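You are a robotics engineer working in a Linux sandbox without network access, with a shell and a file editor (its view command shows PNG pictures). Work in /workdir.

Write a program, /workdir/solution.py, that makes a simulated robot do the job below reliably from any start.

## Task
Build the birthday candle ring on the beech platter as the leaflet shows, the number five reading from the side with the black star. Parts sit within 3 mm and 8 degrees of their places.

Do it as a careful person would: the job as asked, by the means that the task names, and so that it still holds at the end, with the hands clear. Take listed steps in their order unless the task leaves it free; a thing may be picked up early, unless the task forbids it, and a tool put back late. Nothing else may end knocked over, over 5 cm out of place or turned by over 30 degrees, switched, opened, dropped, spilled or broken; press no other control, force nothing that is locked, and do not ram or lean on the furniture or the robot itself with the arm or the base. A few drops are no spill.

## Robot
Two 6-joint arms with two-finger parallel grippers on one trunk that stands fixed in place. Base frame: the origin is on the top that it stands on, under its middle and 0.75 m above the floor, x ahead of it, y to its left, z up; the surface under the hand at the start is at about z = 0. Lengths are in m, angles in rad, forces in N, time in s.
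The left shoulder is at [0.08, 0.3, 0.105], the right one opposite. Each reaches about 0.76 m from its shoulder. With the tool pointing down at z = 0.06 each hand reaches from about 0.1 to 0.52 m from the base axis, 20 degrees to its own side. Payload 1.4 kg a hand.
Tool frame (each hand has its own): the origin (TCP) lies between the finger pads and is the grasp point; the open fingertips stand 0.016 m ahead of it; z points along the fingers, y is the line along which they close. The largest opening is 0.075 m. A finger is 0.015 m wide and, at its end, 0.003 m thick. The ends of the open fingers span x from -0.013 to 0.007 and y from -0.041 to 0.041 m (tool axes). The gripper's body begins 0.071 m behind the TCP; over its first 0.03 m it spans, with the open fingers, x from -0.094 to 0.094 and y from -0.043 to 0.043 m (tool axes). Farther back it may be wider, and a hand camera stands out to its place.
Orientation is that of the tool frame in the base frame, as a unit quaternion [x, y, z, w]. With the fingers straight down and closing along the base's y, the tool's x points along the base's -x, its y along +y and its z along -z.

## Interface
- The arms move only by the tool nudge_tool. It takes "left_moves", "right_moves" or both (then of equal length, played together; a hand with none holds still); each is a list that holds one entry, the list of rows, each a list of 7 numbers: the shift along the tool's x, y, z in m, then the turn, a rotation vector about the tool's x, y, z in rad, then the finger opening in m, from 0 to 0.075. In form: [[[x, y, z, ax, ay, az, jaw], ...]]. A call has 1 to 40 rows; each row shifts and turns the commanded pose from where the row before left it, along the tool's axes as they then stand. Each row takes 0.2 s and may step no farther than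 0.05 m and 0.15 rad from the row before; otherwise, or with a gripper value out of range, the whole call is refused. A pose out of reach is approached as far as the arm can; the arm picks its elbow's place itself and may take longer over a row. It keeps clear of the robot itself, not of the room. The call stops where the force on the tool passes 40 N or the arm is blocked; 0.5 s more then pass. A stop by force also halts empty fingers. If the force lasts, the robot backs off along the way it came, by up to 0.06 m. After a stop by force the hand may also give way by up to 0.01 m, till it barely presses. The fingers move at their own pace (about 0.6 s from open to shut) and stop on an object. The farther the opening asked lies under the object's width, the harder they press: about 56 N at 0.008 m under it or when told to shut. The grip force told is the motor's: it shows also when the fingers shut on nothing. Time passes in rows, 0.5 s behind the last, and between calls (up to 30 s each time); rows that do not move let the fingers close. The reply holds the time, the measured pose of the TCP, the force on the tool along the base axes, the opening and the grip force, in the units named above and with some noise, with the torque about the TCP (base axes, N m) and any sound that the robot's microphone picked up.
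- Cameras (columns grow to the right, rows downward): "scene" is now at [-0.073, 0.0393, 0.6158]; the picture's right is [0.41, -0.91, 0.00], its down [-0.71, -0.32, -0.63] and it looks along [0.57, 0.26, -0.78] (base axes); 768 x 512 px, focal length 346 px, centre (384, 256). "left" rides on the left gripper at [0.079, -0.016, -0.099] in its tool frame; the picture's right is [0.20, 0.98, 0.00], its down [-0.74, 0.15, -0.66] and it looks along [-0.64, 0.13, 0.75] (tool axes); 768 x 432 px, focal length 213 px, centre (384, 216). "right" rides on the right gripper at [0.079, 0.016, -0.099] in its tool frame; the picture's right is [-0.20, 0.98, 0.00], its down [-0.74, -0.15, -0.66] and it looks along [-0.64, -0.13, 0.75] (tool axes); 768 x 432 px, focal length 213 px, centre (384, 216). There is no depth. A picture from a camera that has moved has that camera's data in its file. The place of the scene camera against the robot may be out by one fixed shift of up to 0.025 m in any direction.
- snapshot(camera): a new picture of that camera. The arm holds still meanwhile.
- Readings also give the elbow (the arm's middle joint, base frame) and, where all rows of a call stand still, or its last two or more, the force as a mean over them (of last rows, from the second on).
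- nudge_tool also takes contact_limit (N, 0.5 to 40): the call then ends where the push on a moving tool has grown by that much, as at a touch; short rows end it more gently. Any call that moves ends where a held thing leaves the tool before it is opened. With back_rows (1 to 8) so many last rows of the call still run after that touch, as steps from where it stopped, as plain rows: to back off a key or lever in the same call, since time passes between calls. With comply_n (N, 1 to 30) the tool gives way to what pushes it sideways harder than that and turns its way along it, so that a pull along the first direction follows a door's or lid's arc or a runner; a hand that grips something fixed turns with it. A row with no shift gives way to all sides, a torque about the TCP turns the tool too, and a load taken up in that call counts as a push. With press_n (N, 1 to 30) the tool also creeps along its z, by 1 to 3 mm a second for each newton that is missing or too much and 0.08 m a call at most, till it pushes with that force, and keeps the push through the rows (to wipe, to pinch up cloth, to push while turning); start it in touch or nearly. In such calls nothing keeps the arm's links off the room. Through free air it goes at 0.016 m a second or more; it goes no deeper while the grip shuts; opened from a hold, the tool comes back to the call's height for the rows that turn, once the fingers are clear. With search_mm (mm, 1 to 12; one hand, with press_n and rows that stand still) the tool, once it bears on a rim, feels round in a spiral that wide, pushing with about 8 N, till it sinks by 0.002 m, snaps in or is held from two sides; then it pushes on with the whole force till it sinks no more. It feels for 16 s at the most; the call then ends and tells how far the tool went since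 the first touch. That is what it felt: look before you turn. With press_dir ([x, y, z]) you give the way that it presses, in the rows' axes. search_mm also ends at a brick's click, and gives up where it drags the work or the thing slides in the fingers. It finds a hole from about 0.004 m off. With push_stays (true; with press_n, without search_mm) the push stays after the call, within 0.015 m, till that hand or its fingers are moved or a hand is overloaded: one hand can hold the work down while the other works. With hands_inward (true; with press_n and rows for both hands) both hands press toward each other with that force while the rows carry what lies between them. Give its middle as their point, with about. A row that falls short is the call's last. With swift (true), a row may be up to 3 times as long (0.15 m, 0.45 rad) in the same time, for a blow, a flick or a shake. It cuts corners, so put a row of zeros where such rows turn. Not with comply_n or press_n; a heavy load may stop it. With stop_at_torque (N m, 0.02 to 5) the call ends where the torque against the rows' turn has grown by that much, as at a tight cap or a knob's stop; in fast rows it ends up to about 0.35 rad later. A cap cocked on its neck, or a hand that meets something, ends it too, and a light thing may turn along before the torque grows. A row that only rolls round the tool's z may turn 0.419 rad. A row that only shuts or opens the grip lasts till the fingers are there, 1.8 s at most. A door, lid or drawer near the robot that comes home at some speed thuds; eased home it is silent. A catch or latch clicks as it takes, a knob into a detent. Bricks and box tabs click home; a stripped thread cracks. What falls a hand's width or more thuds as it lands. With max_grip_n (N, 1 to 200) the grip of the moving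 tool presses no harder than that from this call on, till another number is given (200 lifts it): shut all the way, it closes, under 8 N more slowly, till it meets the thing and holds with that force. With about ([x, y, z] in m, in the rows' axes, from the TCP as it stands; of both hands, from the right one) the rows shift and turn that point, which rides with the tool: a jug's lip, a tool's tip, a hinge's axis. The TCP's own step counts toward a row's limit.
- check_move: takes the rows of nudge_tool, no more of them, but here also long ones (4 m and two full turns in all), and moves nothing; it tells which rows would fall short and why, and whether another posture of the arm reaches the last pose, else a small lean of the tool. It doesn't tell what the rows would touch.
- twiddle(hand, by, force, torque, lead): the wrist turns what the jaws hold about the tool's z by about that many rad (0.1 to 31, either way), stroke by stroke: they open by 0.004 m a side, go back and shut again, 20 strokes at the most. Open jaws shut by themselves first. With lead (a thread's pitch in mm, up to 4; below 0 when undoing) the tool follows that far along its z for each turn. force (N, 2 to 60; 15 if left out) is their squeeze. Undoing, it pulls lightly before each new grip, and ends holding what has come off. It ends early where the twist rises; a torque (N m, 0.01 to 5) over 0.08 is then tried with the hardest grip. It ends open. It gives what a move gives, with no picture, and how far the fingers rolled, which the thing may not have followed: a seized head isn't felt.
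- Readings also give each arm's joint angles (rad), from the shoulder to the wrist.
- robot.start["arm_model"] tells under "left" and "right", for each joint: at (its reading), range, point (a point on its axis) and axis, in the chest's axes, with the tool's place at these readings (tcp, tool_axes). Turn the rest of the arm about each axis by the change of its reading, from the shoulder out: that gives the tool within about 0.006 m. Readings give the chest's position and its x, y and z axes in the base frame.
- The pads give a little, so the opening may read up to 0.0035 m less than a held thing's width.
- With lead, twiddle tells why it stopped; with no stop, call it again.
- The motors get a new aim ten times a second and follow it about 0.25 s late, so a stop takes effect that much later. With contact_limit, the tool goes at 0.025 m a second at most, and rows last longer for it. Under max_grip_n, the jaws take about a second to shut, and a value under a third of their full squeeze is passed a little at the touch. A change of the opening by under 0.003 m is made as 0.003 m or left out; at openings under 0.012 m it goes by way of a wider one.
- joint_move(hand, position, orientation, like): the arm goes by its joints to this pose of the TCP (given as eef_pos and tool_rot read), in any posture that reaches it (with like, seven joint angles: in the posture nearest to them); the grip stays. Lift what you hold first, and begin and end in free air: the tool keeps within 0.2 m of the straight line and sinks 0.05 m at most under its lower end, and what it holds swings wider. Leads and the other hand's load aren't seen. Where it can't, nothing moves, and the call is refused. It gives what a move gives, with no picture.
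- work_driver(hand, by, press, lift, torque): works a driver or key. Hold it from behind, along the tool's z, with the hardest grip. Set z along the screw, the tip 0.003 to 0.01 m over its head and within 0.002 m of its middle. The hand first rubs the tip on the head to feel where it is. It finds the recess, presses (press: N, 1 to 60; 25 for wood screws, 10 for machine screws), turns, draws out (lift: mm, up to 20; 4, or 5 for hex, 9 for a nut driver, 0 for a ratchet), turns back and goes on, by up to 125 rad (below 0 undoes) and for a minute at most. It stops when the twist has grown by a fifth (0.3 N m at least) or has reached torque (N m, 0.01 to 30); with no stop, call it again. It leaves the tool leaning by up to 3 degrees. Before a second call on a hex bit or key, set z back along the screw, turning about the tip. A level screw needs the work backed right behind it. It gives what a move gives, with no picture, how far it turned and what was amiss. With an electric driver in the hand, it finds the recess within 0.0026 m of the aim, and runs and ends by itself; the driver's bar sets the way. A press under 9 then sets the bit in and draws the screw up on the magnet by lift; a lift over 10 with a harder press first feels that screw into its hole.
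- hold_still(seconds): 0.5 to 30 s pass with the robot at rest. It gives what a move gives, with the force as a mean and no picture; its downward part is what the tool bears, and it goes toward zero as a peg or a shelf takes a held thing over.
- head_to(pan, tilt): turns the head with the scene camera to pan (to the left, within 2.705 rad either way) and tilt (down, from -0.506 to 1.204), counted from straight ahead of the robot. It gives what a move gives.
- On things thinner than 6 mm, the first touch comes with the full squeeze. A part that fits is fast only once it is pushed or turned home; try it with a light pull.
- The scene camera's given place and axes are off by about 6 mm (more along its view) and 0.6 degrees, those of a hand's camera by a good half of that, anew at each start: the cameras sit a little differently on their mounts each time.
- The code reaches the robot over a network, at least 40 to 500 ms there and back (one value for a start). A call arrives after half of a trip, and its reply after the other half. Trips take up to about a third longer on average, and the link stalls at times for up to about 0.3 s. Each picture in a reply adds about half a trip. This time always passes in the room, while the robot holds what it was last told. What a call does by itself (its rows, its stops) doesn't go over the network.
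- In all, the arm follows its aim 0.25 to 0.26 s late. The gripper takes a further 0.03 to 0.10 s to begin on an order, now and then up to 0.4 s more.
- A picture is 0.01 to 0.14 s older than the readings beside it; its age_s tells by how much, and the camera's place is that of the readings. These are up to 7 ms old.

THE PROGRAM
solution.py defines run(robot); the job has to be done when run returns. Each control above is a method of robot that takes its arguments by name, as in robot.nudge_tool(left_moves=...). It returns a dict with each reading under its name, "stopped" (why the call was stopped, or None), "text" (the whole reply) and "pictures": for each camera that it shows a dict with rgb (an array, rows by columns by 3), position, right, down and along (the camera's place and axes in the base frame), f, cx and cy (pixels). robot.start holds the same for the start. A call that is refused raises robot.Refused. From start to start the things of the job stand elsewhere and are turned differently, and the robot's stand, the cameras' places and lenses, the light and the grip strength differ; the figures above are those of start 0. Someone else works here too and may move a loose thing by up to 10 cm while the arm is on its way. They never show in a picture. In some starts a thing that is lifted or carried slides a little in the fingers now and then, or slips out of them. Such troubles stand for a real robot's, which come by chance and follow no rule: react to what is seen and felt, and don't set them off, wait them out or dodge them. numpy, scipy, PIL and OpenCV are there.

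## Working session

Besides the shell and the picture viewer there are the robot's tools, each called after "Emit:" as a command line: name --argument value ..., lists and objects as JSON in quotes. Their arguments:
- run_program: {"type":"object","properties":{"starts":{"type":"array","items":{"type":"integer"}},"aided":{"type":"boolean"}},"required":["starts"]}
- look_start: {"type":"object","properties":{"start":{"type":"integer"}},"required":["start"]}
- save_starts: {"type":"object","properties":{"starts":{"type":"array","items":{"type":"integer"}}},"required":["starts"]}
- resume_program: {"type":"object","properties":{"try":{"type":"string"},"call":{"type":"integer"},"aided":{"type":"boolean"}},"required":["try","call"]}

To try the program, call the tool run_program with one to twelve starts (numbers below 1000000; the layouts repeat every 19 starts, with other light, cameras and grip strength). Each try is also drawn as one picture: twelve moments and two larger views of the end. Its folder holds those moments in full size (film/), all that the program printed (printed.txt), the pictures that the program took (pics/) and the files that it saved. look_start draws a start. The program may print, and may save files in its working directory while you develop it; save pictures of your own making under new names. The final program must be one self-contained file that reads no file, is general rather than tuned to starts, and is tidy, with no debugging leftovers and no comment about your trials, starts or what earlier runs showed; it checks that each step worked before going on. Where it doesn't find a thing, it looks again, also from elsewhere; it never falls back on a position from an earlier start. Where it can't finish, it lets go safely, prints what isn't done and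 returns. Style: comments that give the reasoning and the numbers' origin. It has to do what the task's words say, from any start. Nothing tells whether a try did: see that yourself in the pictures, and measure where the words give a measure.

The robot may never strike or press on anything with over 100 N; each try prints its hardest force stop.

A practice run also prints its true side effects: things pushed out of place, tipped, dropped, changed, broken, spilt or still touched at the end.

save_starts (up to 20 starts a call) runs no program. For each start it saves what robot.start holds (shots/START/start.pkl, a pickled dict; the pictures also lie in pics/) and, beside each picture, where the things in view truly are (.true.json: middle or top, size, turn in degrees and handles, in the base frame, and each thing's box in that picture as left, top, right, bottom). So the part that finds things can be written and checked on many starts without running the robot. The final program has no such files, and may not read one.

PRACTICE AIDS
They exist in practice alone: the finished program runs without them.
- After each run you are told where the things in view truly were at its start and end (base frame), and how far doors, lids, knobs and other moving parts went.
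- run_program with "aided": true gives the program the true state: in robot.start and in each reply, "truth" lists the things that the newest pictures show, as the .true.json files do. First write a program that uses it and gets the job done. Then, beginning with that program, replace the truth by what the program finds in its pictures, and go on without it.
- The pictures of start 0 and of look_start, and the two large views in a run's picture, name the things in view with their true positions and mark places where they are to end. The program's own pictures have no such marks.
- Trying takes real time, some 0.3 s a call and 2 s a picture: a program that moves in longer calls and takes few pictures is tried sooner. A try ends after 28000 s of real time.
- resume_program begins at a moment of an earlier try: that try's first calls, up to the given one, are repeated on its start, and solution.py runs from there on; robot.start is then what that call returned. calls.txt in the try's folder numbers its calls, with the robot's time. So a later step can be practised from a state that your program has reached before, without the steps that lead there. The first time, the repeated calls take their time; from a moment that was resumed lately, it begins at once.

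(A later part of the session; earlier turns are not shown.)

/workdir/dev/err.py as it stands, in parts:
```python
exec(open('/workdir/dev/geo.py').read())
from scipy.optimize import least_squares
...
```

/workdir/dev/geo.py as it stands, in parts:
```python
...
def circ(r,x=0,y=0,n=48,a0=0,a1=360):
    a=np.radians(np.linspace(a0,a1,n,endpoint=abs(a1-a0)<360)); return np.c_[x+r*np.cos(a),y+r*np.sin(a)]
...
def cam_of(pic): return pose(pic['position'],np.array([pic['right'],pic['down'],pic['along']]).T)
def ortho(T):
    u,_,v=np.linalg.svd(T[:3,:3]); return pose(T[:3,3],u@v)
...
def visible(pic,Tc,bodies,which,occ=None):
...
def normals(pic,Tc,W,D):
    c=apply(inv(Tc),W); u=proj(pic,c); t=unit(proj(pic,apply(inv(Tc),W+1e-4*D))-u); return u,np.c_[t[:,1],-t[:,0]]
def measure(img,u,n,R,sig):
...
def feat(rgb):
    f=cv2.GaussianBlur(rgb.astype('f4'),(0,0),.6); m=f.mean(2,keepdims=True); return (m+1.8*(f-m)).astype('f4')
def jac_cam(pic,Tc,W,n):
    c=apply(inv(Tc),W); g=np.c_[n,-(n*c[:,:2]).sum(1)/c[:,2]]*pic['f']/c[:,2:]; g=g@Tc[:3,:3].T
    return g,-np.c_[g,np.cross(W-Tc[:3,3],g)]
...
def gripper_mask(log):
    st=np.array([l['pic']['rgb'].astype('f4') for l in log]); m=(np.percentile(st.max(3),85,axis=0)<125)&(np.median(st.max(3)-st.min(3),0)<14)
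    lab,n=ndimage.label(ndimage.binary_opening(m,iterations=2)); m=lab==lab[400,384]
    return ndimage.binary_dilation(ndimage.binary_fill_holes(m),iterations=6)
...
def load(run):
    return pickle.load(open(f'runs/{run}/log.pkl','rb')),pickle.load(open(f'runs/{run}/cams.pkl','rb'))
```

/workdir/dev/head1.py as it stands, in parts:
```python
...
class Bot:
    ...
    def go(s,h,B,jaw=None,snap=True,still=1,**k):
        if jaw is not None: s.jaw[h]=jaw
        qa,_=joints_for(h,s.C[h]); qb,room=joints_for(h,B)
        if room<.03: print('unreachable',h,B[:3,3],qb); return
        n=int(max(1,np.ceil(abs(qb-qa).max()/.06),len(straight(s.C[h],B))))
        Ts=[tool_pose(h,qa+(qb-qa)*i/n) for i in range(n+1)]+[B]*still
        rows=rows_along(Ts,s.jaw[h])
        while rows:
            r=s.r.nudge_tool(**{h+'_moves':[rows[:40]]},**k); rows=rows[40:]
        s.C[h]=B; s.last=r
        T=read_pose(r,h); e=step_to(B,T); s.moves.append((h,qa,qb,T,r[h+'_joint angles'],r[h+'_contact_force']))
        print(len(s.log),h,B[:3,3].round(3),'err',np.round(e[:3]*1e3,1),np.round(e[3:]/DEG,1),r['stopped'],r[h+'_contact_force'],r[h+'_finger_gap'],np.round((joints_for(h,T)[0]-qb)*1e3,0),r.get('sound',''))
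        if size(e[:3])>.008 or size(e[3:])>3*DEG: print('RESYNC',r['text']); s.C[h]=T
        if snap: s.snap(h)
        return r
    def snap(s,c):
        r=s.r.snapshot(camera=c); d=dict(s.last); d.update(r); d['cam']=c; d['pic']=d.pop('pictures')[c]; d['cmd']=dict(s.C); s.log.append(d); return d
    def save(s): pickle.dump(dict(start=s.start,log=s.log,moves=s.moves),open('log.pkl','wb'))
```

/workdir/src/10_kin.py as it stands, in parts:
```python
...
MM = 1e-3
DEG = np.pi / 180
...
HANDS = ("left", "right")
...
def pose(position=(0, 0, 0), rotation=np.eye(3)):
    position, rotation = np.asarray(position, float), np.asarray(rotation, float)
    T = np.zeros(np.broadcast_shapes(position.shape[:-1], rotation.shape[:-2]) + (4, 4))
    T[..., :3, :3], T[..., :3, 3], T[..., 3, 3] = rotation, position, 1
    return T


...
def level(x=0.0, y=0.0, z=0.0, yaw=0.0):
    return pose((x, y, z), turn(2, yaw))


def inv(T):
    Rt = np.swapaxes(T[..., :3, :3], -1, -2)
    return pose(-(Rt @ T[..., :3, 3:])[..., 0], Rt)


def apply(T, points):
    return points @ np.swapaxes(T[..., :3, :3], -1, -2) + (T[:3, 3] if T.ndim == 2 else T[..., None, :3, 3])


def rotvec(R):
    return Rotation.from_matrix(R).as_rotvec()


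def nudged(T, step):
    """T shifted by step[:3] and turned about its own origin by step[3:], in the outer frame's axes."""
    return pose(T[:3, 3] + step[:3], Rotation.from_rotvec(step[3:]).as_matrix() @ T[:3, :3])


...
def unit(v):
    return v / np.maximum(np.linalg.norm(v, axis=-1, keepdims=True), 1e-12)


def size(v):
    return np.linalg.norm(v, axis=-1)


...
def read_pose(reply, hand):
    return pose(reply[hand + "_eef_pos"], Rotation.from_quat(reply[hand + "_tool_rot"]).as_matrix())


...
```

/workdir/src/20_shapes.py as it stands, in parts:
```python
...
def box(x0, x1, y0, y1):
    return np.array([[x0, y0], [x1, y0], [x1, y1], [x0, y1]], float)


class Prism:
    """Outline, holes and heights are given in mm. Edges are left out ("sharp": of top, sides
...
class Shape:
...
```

View /workdir/v/a.png

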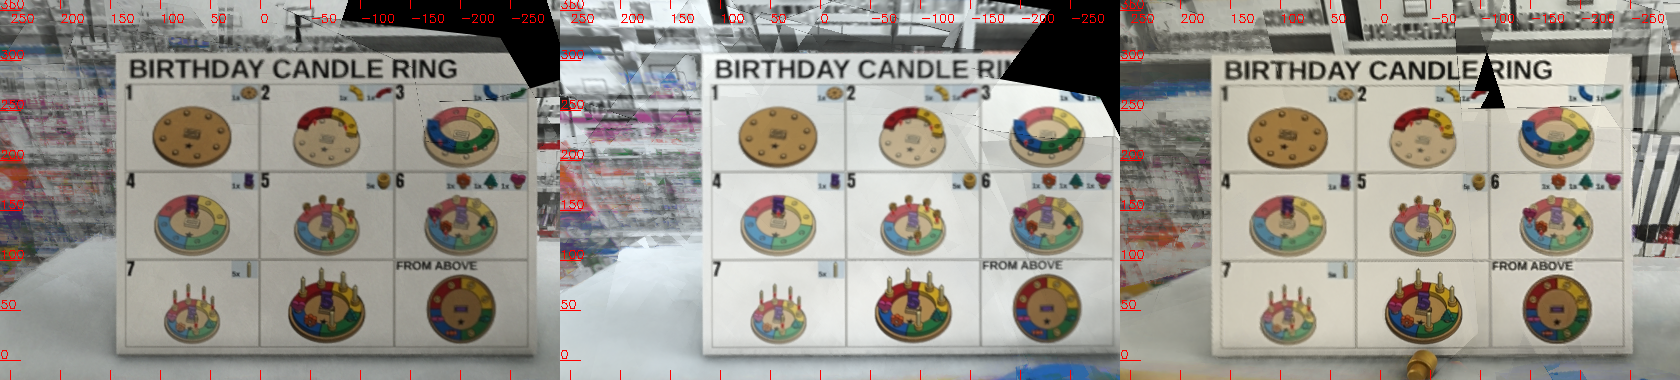

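```bash
cd /workdir
cat > dev/fing.py <<'E'
exec(open('/workdir/dev/geo.py').read())
from scipy.optimize import least_squares
obs=[]
for s in range(19):
    d=pickle.load(open(f'shots/{s}/start.pkl','rb'))
    for h in HANDS: obs.append(((s,h),h,d['pictures'][h],d[h+'_finger_gap'],read_pose(d,h)))
for run,s,h,ids in (('005_start2',2,'left',(1,2,3)),('005_start9',9,'left',(1,2,3)),('006_start7',7,'right',(2,3,4))):
    D,_=load(run)
    for i in ids: l=D['log'][i]; obs.append(((s,h),h,l['pic'],l[h+'_finger_gap'],read_pose(l,h)))
MN={h:ortho(np.mean([inv(o[4])@cam_of(o[2]) for o in obs if o[1]==h],0)) for h in HANDS}
for h in HANDS: print(h,MN[h][:3,3]*1e3,np.round(rotvec(MN[h][:3,:3])*1e3,1))
keys=sorted({o[0] for o in obs})
p0=np.array([2.5,7,-8,25,15.5,-8,-20,-38,-60,0,0,0,7.])
def lines(p,side,gap,h):
    wb0,wb1,zb1,wb2,z0,xc0,xc1,xc2,xc3,wc1,wc2,wc3,xf=p
    L=[[(xf,wb0,z0),(xf,wb1,zb1)],[(xf,wb1,zb1),(xf,wb2,-45)]]
    cy=MN[h][1,3]*1e3
    if side*cy<gap*500-6 and gap>.02: L+=[[(xf,0,z0),(xc0,0,z0)],[(xc0,0,z0),(xc1,wc1,0)],[(xc1,wc1,0),(xc2,wc2,-20)],[(xc2,wc2,-20),(xc3,wc3,-38)]]
    L=np.array(L,float); L[...,1]=side*(L[...,1]+gap*500); f=np.linspace(.12,.88,8)[None,:,None]
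    return ((L[:,:1]*(1-f)+L[:,1:]*f)*MM).reshape(-1,3),np.repeat(unit(L[:,1]-L[:,0]),8,0)
def model(p,o):
    a,b=lines(p,1,o[3],o[1]),lines(p,-1,o[3],o[1]); return np.r_[a[0],b[0]],np.r_[a[1],b[1]]
p=p0.copy(); m={k:np.zeros(6) for k in keys}; imgs=[feat(o[2]['rgb']) for o in obs]
for s in (6,5,4,3,2,2,1.5,1.2,1.2):
    H=np.eye(13+6*len(keys))*1.; b=np.zeros(len(H)); H[:13,:13]*=.3; b[:13]=.3*(p0-p); H[12,12]=100; b[12]=100*(7-p[12]); rs=[]
    for j,k in enumerate(keys):
        sl=slice(13+6*j,19+6*j); pr=np.r_[[1/.0017**2]*3,[1/.004**2]*3]*3; H[sl,sl]=np.diag(pr); b[sl]=-pr*m[k]
    for o,img in zip(obs,imgs):
        Tc=nudged(MN[o[1]],m[o[0]]); W,Dd=model(p,o); u,n=normals(o[2],Tc,W,Dd); off,g=measure(img,u,n,int(2*s+1),s); gw,Jc=jac_cam(o[2],Tc,W,n)
        J=np.zeros((len(W),len(H))); j=keys.index(o[0]); J[:,13+6*j:19+6*j]=Jc
        for a in range(13): J[:,a]=((model(p+np.eye(13)[a]*.01,o)[0]-W)*gw).sum(1)/.01
        w=np.clip((g-.05)/.3,0,1)/(1+(off/(s*.6))**2)**2*2; H+=(J.T*w)@J; b+=J.T@(w*off); rs.append(np.median(abs(off)))
    x=np.linalg.solve(H,b); p+=x[:13]
    for j,k in enumerate(keys): m[k]+=x[13+6*j:19+6*j]
    print(s,np.mean(rs).round(2),np.max(rs).round(2),p)
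for h in HANDS:
    A=np.array([m[k] for k in keys if k[1]==h]); print(h,A.mean(0)*1e3,A.std(0)*1e3,abs(A).max(0)*1e3)
for k in((2,'left'),(9,'left'),(7,'right')): print(k,m[k][:3]*1e3,m[k][3:]/DEG)
E
python3 dev/fing.py
cat > dev/ba2.py <<'E'
# parts' dimensions with cameras held fixed
exec(open('/workdir/dev/geo.py').read())
STAND=pose((0,0,0),np.array([[0,0,-1.],[-1,0,0],[0,1,0]]))
def mir(p): p=np.array(p,float); return np.r_[p,(p*[-1,1])[::-1][(p[::-1,0]!=0)]]
def five(g):
    o=np.r_[[(g['l'],g['b']),(g['l'],g['t']),(g['r'],g['t']),(g['r'],g['u']),(g['s'],g['u'])],circ(g['R'],g['x'],g['y'],30,103,-154),circ(g['ri'],g['x'],g['y'],24,-154,125)]
    return [(o,-g['th']/2,g['th']/2,[],1),(box(-g['pw'],g['pw'],g['p0'],g['p1']),-g['pt']/2,g['pt']/2,[],1)]
def heart(g): return [(mir([(g[f'u{i}'],g[f'v{i}']) for i in range(11)]+[(0,g['vc'])]),-g['th']/2,g['th']/2,[],1),(circ(g['cr']),10,g['cz'],[],0)]
def tree(g): return [(mir([(g['a'],g['v0']),(g['b'],g['v1']),(g['c'],g['v1']),(g['d'],g['v2']),(g['e'],g['v2']),(0,g['v3'])]),-g['th']/2,g['th']/2,[],1)]
def flower(g):
    a=np.radians(np.arange(0,360,5.)); r=g['r0']+g['r1']*abs(np.cos(3*a))**g['e']; return [(np.c_[r*np.sin(a),g['v']+r*np.cos(a)],-g['th']/2,g['th']/2,[],1)]
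def cup(g): return [(circ(g['R']),g['h0'],g['h1'],[circ(g['b'])],0),(circ(g['s']),0,g['h0'],[],0)]
def candle(g): return [(circ(g['R']),17,g['h'],[],0)]
hp=[(2.6,15),(11,24),(16.5,29.5),(19.3,35),(19.8,38.5),(18,43),(14.5,46),(11,47),(7,46.3),(3.5,44),(1,41)]
P={'five':(five,dict(l=-15,b=45,t=78,r=15.5,u=68.5,s=-5.5,R=18.5,ri=8.9,x=-1.2,y=37.7,th=12,pw=19,p0=13,p1=19.5,pt=14),[('006_start7',-132,-95,11),('005_start2',-132,-95,11)]),
 'heart':(heart,dict(th=12,vc=39.5,cr=11,cz=13,**{f'u{i}':p[0] for i,p in enumerate(hp)},**{f'v{i}':p[1] for i,p in enumerate(hp)}),[(r,-132,-170,11) for r in('006_start7','005_start2','005_start9')]),
 'tree':(tree,dict(a=18.3,b=7,c=13,d=4.2,e=8.2,v0=15,v1=28,v2=40,v3=53,th=12),[(r,-132,-243,11) for r in('006_start7','005_start2','005_start9')]),
 'flower':(flower,dict(r0=13.3,r1=6.7,e=.8,v=30.5,th=12),[(r,-132,-316,11) for r in('006_start7','005_start9')]),
 'cup':(cup,dict(R=12,h0=10,h1=26,b=7,s=7.3),[('005_start2',-152.7,131.7,11),('005_start2',-178.8,243.2,0),('005_start2',-226.3,101,0),('005_start9',-216.2,104.8,0),('005_start9',-157.7,132.8,11),('006_start7',-184,117,0)]),
 'candle':(candle,dict(R=6.3,h=64.5),[('006_start7',-66,-140-44*k,11) for k in range(5)])}
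data={r:load(r) for r in('006_start7','005_start2','005_start9')}
occ={(r,h):gripper_mask([l for l in data[r][0]['log'][5:] if l['cam']==h]) for r,h in(('006_start7','right'),('005_start2','left'),('005_start9','left'))}
def build(S): return Shape([Prism(o,a,b,holes=h,frame=STAND if f else np.eye(4)) for o,a,b,h,f in S],.001)
def segs(S): return np.vstack([np.c_[L,np.roll(L,-1,0),np.full(len(L),a),np.full(len(L),b),np.full(len(L),f)] for o,a,b,h,f in S for L in [o]+list(h)])
def tag(S,sh):
    S=segs(S); d=S[:,2:4]-S[:,:2]; q=np.where(S[None,:,6:]>0,apply(inv(STAND),sh.points)[:,None],sh.points[:,None])/MM
    f=np.clip(((q[...,:2]-S[:,:2])*d).sum(2)/(d*d).sum(1),0,1); hz=np.clip((q[...,2]-S[:,4])/(S[:,5]-S[:,4]),0,1)
    k=(size(S[:,:2]+f[...,None]*d-q[...,:2])+abs(S[:,4]+hz*(S[:,5]-S[:,4])-q[...,2])).argmin(1); i=np.arange(len(k)); return np.c_[k,f[i,k],hz[i,k]]
def pts(S,t):
    S=segs(S)[t[:,0].astype(int)]; p=np.c_[S[:,:2]+t[:,1:2]*(S[:,2:4]-S[:,:2]),S[:,4]+t[:,2]*(S[:,5]-S[:,4])]*MM; return np.where(S[:,6:]>0,apply(STAND,p),p)
F={}
for name,(fn,g,inst) in P.items():
    keys=list(g); Ts=[level(x*MM,y*MM,z*MM) for _,x,y,z in inst]; g0=dict(g)
    for s in(3,2,2,1.5,1.2,1.2):
        sh=build(fn(g)); t=tag(fn(g),sh); dP=np.stack([(pts(fn({**g,k:g[k]+.01}),t)-pts(fn(g),t))/.01 for k in keys],-1)
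        n=len(keys)+3*len(inst); H=np.eye(n)*3; b=np.zeros(n); b[:len(keys)]=[3*(g0[k]-g[k]) for k in keys]; rs=[]
        for j,(r,*_) in enumerate(inst):
            D,res=data[r]
            for i in res:
                l=D['log'][i]
                if (r,l['cam']) not in occ or res[i][1]<.55 or size(res[i][0][:3,3]-Ts[j][:3,3])>.27: continue
                pic=l['pic']; Tc=res[i][0]; idx,W,Dd=visible(pic,Tc,[(sh,Ts[j])],0,occ[r,l['cam']])
                if len(idx)<5: continue
                if (r,i) not in F: F[r,i]=feat(pic['rgb']).astype('f2')
                u,nn=normals(pic,Tc,W,Dd); off,gg=measure(F[r,i].astype('f4'),u,nn,int(2*s+1),s); gw,_=jac_cam(pic,Tc,W,nn)
                J=np.zeros((len(idx),n)); J[:,:len(keys)]=np.einsum('ij,ijk->ik',gw@Ts[j][:3,:3],dP[idx]); c=len(keys)+3*j; J[:,c:c+3]=np.c_[gw[:,:2]*MM,np.cross(W-Ts[j][:3,3],gw)[:,2]*DEG]
                w=np.clip((gg-.04)/.15,0,1)/(1+(off/(s*.5))**2)**2; H+=(J.T*w)@J; b+=J.T@(w*off); rs+=list(abs(off))
        x=np.linalg.solve(H,b)*1.2
        for k,v in zip(keys,x): g[k]+=v
        for j in range(len(inst)): c=len(keys)+3*j; Ts[j]=nudged(Ts[j],np.r_[x[c:c+2]*MM,0,0,0,x[c+2]*DEG])
    print(name,np.median(rs).round(2),{k:float(round(v,1)) for k,v in g.items()},[np.round(T[:2,3]*1e3,1).tolist() for T in Ts])
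E
python3 dev/ba2.py
```

```text
left [  79.06  -16.47 -100.01] [-599.7 -487.1 1303.8]
right [ 79.12  16.33 -98.6 ] [-514.2 -632.3 1689.4]
6 2.72 5.32 [  2.09   6.79  -9.1   24.15  15.4   -5.96 -18.59 -35.67 -56.96  -0.27   0.65   1.42   6.84]
5 1.22 3.53 [  2.14   7.03 -10.9   22.98  16.02  -5.11 -18.62 -36.48 -55.01  -0.17   1.11   2.34   6.8 ]
4 0.6 2.07 [  2.21   7.08 -11.22  21.79  16.11  -4.97 -18.55 -36.92 -53.53  -0.12   1.26   2.38   6.79]
3 0.34 1.47 [  2.3    7.12 -11.22  21.37  16.05  -4.92 -18.49 -36.86 -53.27  -0.1    1.28   2.39   6.76]
2 0.25 1.34 [  2.39   7.17 -11.12  21.38  16.    -4.83 -18.51 -36.81 -53.25  -0.07   1.3    2.41   6.73]
2 0.24 1.4 [  2.42   7.19 -11.14  21.38  15.96  -4.81 -18.45 -36.77 -53.2   -0.06   1.3    2.42   6.72]
1.5 0.24 1.45 [  2.49   7.23 -11.09  21.44  15.91  -4.77 -18.45 -36.78 -53.27  -0.04   1.33   2.45   6.7 ]
1.2 0.24 1.51 [  2.53   7.26 -11.04  21.48  15.89  -4.74 -18.46 -36.78 -53.34  -0.02   1.34   2.48   6.69]
1.2 0.24 1.51 [  2.55   7.27 -11.02  21.49  15.87  -4.71 -18.47 -36.78 -53.34  -0.01   1.35   2.48   6.69]
left [ 0.87  0.16  0.43  0.03  0.45 -0.03] [1.76 1.59 2.49 1.58 1.37 1.22] [4.53 2.71 5.12 3.6  3.04 2.35]
right [ 0.53  0.48 -0.32 -0.67  0.32 -0.1 ] [2.97 1.5  2.31 1.49 1.15 1.66] [5.74 3.37 5.61 3.71 2.15 4.27]
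(2, 'left') [ 0.43 -0.6   0.39] [0.16 0.01 0.03]
(9, 'left') [1.65 0.58 1.84] [0.15 0.11 0.06]
(7, 'right') [ 3.    3.37 -0.03] [-0.01  0.05 -0.19]
five 0.29 {'l': -14.6, 'b': 44.5, 't': 77.9, 'r': 15.8, 'u': 68.4, 's': -5.4, 'R': 18.8, 'ri': 9.1, 'x': -0.9, 'y': 37.2, 'th': 11.7, 'pw': 19.0, 'p0': 13.7, 'p1': 19.9, 'pt': 13.7} [[-132.1, -94.8], [-132.1, -94.9]]
heart 0.29 {'th': 12.0, 'vc': 39.3, 'cr': 10.9, 'cz': 13.7, 'u0': 2.0, 'u1': 11.2, 'u2': 17.0, 'u3': 19.5, 'u4': 20.1, 'u5': 18.7, 'u6': 14.9, 'u7': 11.1, 'u8': 6.8, 'u9': 3.2, 'u10': 0.8, 'v0': 15.3, 'v1': 23.8, 'v2': 29.5, 'v3': 34.8, 'v4': 37.5, 'v5': 42.1, 'v6': 45.7, 'v7': 46.9, 'v8': 46.7, 'v9': 44.4, 'v10': 41.4} [[-132.1, -169.9], [-132.1, -170.1], [-132.0, -170.2]]
tree 0.39 {'a': 18.5, 'b': 6.7, 'c': 13.5, 'd': 3.9, 'e': 8.5, 'v0': 14.7, 'v1': 27.5, 'v2': 39.5, 'v3': 52.2, 'th': 11.6} [[-132.1, -242.8], [-132.1, -243.1], [-132.1, -243.1]]
flower 0.34 {'r0': 13.1, 'r1': 6.6, 'e': 1.0, 'v': 30.5, 'th': 11.2} [[-132.3, -315.8], [-132.3, -316.0]]
cup 0.16 {'R': 11.9, 'h0': 10.6, 'h1': 26.2, 'b': 6.0, 's': 7.0} [[-152.0, 133.1], [-178.0, 245.2], [-226.0, 102.8], [-216.3, 104.6], [-158.0, 133.1], [-183.8, 117.2]]
candle 0.26 {'R': 6.1, 'h': 66.1} [[-66.0, -139.9], [-65.9, -183.9], [-65.9, -227.9], [-66.2, -271.9], [-67.0, -315.6]]
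```

```bash
cd /workdir; ls -la . src dev runs; cat src/10_kin.py
```

```text
.:
total 52
drwxr-xr-x  9 agent agent 4096 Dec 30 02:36 .
drwxr-xr-x 22 root  root  4096 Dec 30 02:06 ..
drwxr-xr-x  2 agent agent 4096 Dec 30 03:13 dev
drwxr-xr-x  2 agent agent 4096 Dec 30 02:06 pics
drwxr-xr-x  8 agent agent 4096 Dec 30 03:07 runs
drwxr-xr-x 21 agent agent 4096 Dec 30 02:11 shots
-rw-r--r--  1 agent agent 9030 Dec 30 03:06 solution.py
drwxr-xr-x  2 agent agent 4096 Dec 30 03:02 src
drwxr-xr-x  3 agent agent 4096 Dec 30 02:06 start0
drwxr-xr-x  2 agent agent 4096 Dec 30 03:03 v

dev:
total 52
drwxr-xr-x 2 agent agent 4096 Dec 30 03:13 .
drwxr-xr-x 9 agent agent 4096 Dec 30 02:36 ..
-rw-r--r-- 1 agent agent 1108 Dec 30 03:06 G.json
-rw-r--r-- 1 agent agent 3465 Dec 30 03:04 ba.py
-rw-r--r-- 1 agent agent 4837 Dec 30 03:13 ba2.py
-rw-r--r-- 1 agent agent 1841 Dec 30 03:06 err.py
-rw-r--r-- 1 agent agent 2562 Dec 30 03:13 fing.py
-rw-r--r-- 1 agent agent 7007 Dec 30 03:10 geo.py
-rw-r--r-- 1 agent agent 1632 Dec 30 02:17 head0.py
-rw-r--r-- 1 agent agent 1549 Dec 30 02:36 head1.py
-rw-r--r-- 1 agent agent  349 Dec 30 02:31 mont.py

runs:
total 32
drwxr-xr-x 8 agent agent 4096 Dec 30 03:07 .
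drwxr-xr-x 9 agent agent 4096 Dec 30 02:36 ..
drwxr-xr-x 3 agent agent 4096 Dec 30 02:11 002_start1
drwxr-xr-x 4 agent agent 4096 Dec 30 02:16 003_start7
drwxr-xr-x 4 agent agent 4096 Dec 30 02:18 004_start7
drwxr-xr-x 4 agent agent 4096 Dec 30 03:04 005_start2
drwxr-xr-x 4 agent agent 4096 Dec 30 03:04 005_start9
drwxr-xr-x 4 agent agent 4096 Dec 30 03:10 006_start7

src:
total 24
drwxr-xr-x 2 agent agent 4096 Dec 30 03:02 .
drwxr-xr-x 9 agent agent 4096 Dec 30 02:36 ..
-rw-r--r-- 1 agent agent 6199 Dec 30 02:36 10_kin.py
-rw-r--r-- 1 agent agent 6704 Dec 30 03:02 20_shapes.py
import numpy as np
import cv2
from scipy import ndimage
from scipy.spatial.transform import Rotation

MM = 1e-3
DEG = np.pi / 180
UP = np.array([0.0, 0.0, 1.0])
HANDS = ("left", "right")


# ======================================================================================
# Poses: 4x4 matrices, alone or in stacks
# ======================================================================================

def pose(position=(0, 0, 0), rotation=np.eye(3)):
    position, rotation = np.asarray(position, float), np.asarray(rotation, float)
    T = np.zeros(np.broadcast_shapes(position.shape[:-1], rotation.shape[:-2]) + (4, 4))
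    T[..., :3, :3], T[..., :3, 3], T[..., 3, 3] = rotation, position, 1
    return T


def turn(axis, angle):
    """Rotation matrices about coordinate axis 0, 1 or 2."""
    angle = np.asarray(angle, float)
    i, j = (axis + 1) % 3, (axis + 2) % 3
    R = np.zeros(angle.shape + (3, 3))
    R[..., axis, axis] = 1
    R[..., i, i] = R[..., j, j] = np.cos(angle)
    R[..., j, i] = np.sin(angle)
    R[..., i, j] = -np.sin(angle)
    return R


def level(x=0.0, y=0.0, z=0.0, yaw=0.0):
    return pose((x, y, z), turn(2, yaw))


def inv(T):
    Rt = np.swapaxes(T[..., :3, :3], -1, -2)
    return pose(-(Rt @ T[..., :3, 3:])[..., 0], Rt)


def apply(T, points):
    return points @ np.swapaxes(T[..., :3, :3], -1, -2) + (T[:3, 3] if T.ndim == 2 else T[..., None, :3, 3])


def rotvec(R):
    return Rotation.from_matrix(R).as_rotvec()


def nudged(T, step):
    """T shifted by step[:3] and turned about its own origin by step[3:], in the outer frame's axes."""
    return pose(T[:3, 3] + step[:3], Rotation.from_rotvec(step[3:]).as_matrix() @ T[:3, :3])


def step_to(A, B):
    """The step for which nudged(A, step) is B."""
    return np.r_[B[:3, 3] - A[:3, 3], rotvec(B[:3, :3] @ A[:3, :3].T)]


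def shifted(T, shift):
    return pose(T[..., :3, 3] + shift, T[..., :3, :3])


def yaw_of(T):
    return np.arctan2(T[..., 1, 0], T[..., 0, 0])


def wrap(angle):
    return (angle + np.pi) % (2 * np.pi) - np.pi


def unit(v):
    return v / np.maximum(np.linalg.norm(v, axis=-1, keepdims=True), 1e-12)


def size(v):
    return np.linalg.norm(v, axis=-1)


# ======================================================================================
# The arm's kinematics. All figures are read off robot.start["arm_model"]. The six joints
# are counted so that both arms share one set of formulas: swing, shoulder, elbow, wrist
# pitch, wrist lean (0 = in the arm's plane) and roll.
# ======================================================================================

ARM_BASE = {"left": np.array([0.06, 0.3, 0.105]), "right": np.array([0.06, -0.3, 0.105])}
SHOULDER_OUT, UPPER_ARM, FOREARM, FOREARM_BEND, WRIST = 0.02, 0.264, 0.25224, -0.2402, 0.074
TOOL_FROM_WRIST = np.array([0.044, 0.0, 0.1663])
FINGERS_DOWN = np.diag([-1.0, 1.0, -1.0])
JOINT_MIN = np.array([-2.58, -1.535, 0.035, -1.535, -1.535, -2.059])
JOINT_MAX = np.array([2.58, 2.059, 3.054, 1.535, 1.535, 2.059])


def tool_axes(yaw, pitch=0.0, lean=0.0):
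    """Fingers down with the camera looking along yaw; pitch tips the fingers that way, lean to the side."""
    return turn(2, yaw) @ turn(1, -np.asarray(pitch)) @ turn(0, lean) @ FINGERS_DOWN


def arm_frames(hand, q):
    """Frames of the six links, each with its origin on its joint's axis, then the tool's frame."""
    q = np.moveaxis(np.asarray(q), -1, 0)
    swing = pose(ARM_BASE[hand], turn(2, q[0]))
    upper = swing @ pose((SHOULDER_OUT, 0, 0), turn(1, q[1]))
    fore = upper @ pose((0, 0, UPPER_ARM), turn(1, q[2] + FOREARM_BEND))
    pitch = fore @ pose((0, 0, FOREARM), turn(1, q[3] - FOREARM_BEND - np.pi))
    lean = pitch @ pose((0, 0, -WRIST), turn(0, q[4]))
    roll = lean @ pose((0, 0, 0), turn(2, q[5]))
    return swing, upper, fore, pitch, lean, roll, roll @ pose(FINGERS_DOWN @ TOOL_FROM_WRIST, FINGERS_DOWN)


def tool_pose(hand, q):
    return arm_frames(hand, q)[-1]


def jacobian(hand, q):
    """The tool's step (see nudged) for each joint's radian."""
    frames = arm_frames(hand, q)
    axes = np.array([F[:3, k] for F, k in zip(frames, (2, 1, 1, 1, 0, 2))])
    levers = frames[-1][:3, 3] - np.array([F[:3, 3] for F in frames[:6]])
    return np.r_[np.cross(axes, levers).T, axes.T]


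def joints_for(hand, T):
    """Elbow-up joint angles for tool poses, and how far (rad) they stay inside the limits (< 0: out of reach)."""
    R = T[..., :3, :3] @ FINGERS_DOWN
    centre = T[..., :3, 3] - T[..., :3, :3] @ TOOL_FROM_WRIST - ARM_BASE[hand]
    swing = np.arctan2(centre[..., 1], centre[..., 0])
    R = turn(2, -swing) @ R
    lean = -np.arcsin(np.clip(R[..., 1, 2], -1, 1))
    pitch = np.arctan2(R[..., 0, 2], R[..., 2, 2])
    roll = np.arctan2(R[..., 1, 0], R[..., 1, 1])
    out = np.hypot(centre[..., 0], centre[..., 1]) - SHOULDER_OUT + WRIST * np.sin(pitch)
    high = centre[..., 2] + WRIST * np.cos(pitch)
    cos_bend = (out ** 2 + high ** 2 - UPPER_ARM ** 2 - FOREARM ** 2) / (2 * UPPER_ARM * FOREARM)
    bend = np.arccos(np.clip(cos_bend, -1, 1))
    shoulder = np.arctan2(out, high) - np.arctan2(FOREARM * np.sin(bend), UPPER_ARM + FOREARM * np.cos(bend))
    elbow = bend - FOREARM_BEND
    q = np.stack([swing, shoulder, elbow, pitch + np.pi - shoulder - elbow, lean, roll], -1)
    room = np.minimum(q - JOINT_MIN, JOINT_MAX - q).min(-1)
    return q, np.minimum(room, bend - 0.25)  # a nearly straight elbow can't follow small moves


def read_pose(reply, hand):
    return pose(reply[hand + "_eef_pos"], Rotation.from_quat(reply[hand + "_tool_rot"]).as_matrix())


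def rows_along(poses, jaws):
    """The rows of nudge_tool that lead from each pose to the next."""
    rows = []
    for A, B, jaw in zip(poses, poses[1:], np.broadcast_to(jaws, len(poses) - 1)):
        D = inv(A) @ B
        rows.append([float(v) for v in (*D[:3, 3], *rotvec(D[:3, :3]), jaw)])
    return rows


def straight(A, B, max_shift=0.03, max_turn=0.12):
    """Poses on the straight way from A to B, both included."""
    step = step_to(A, B)
    count = int(max(1, np.ceil(size(step[:3]) / max_shift), np.ceil(size(step[3:]) / max_turn)))
    return [nudged(A, step * k / count) for k in range(count + 1)]
```

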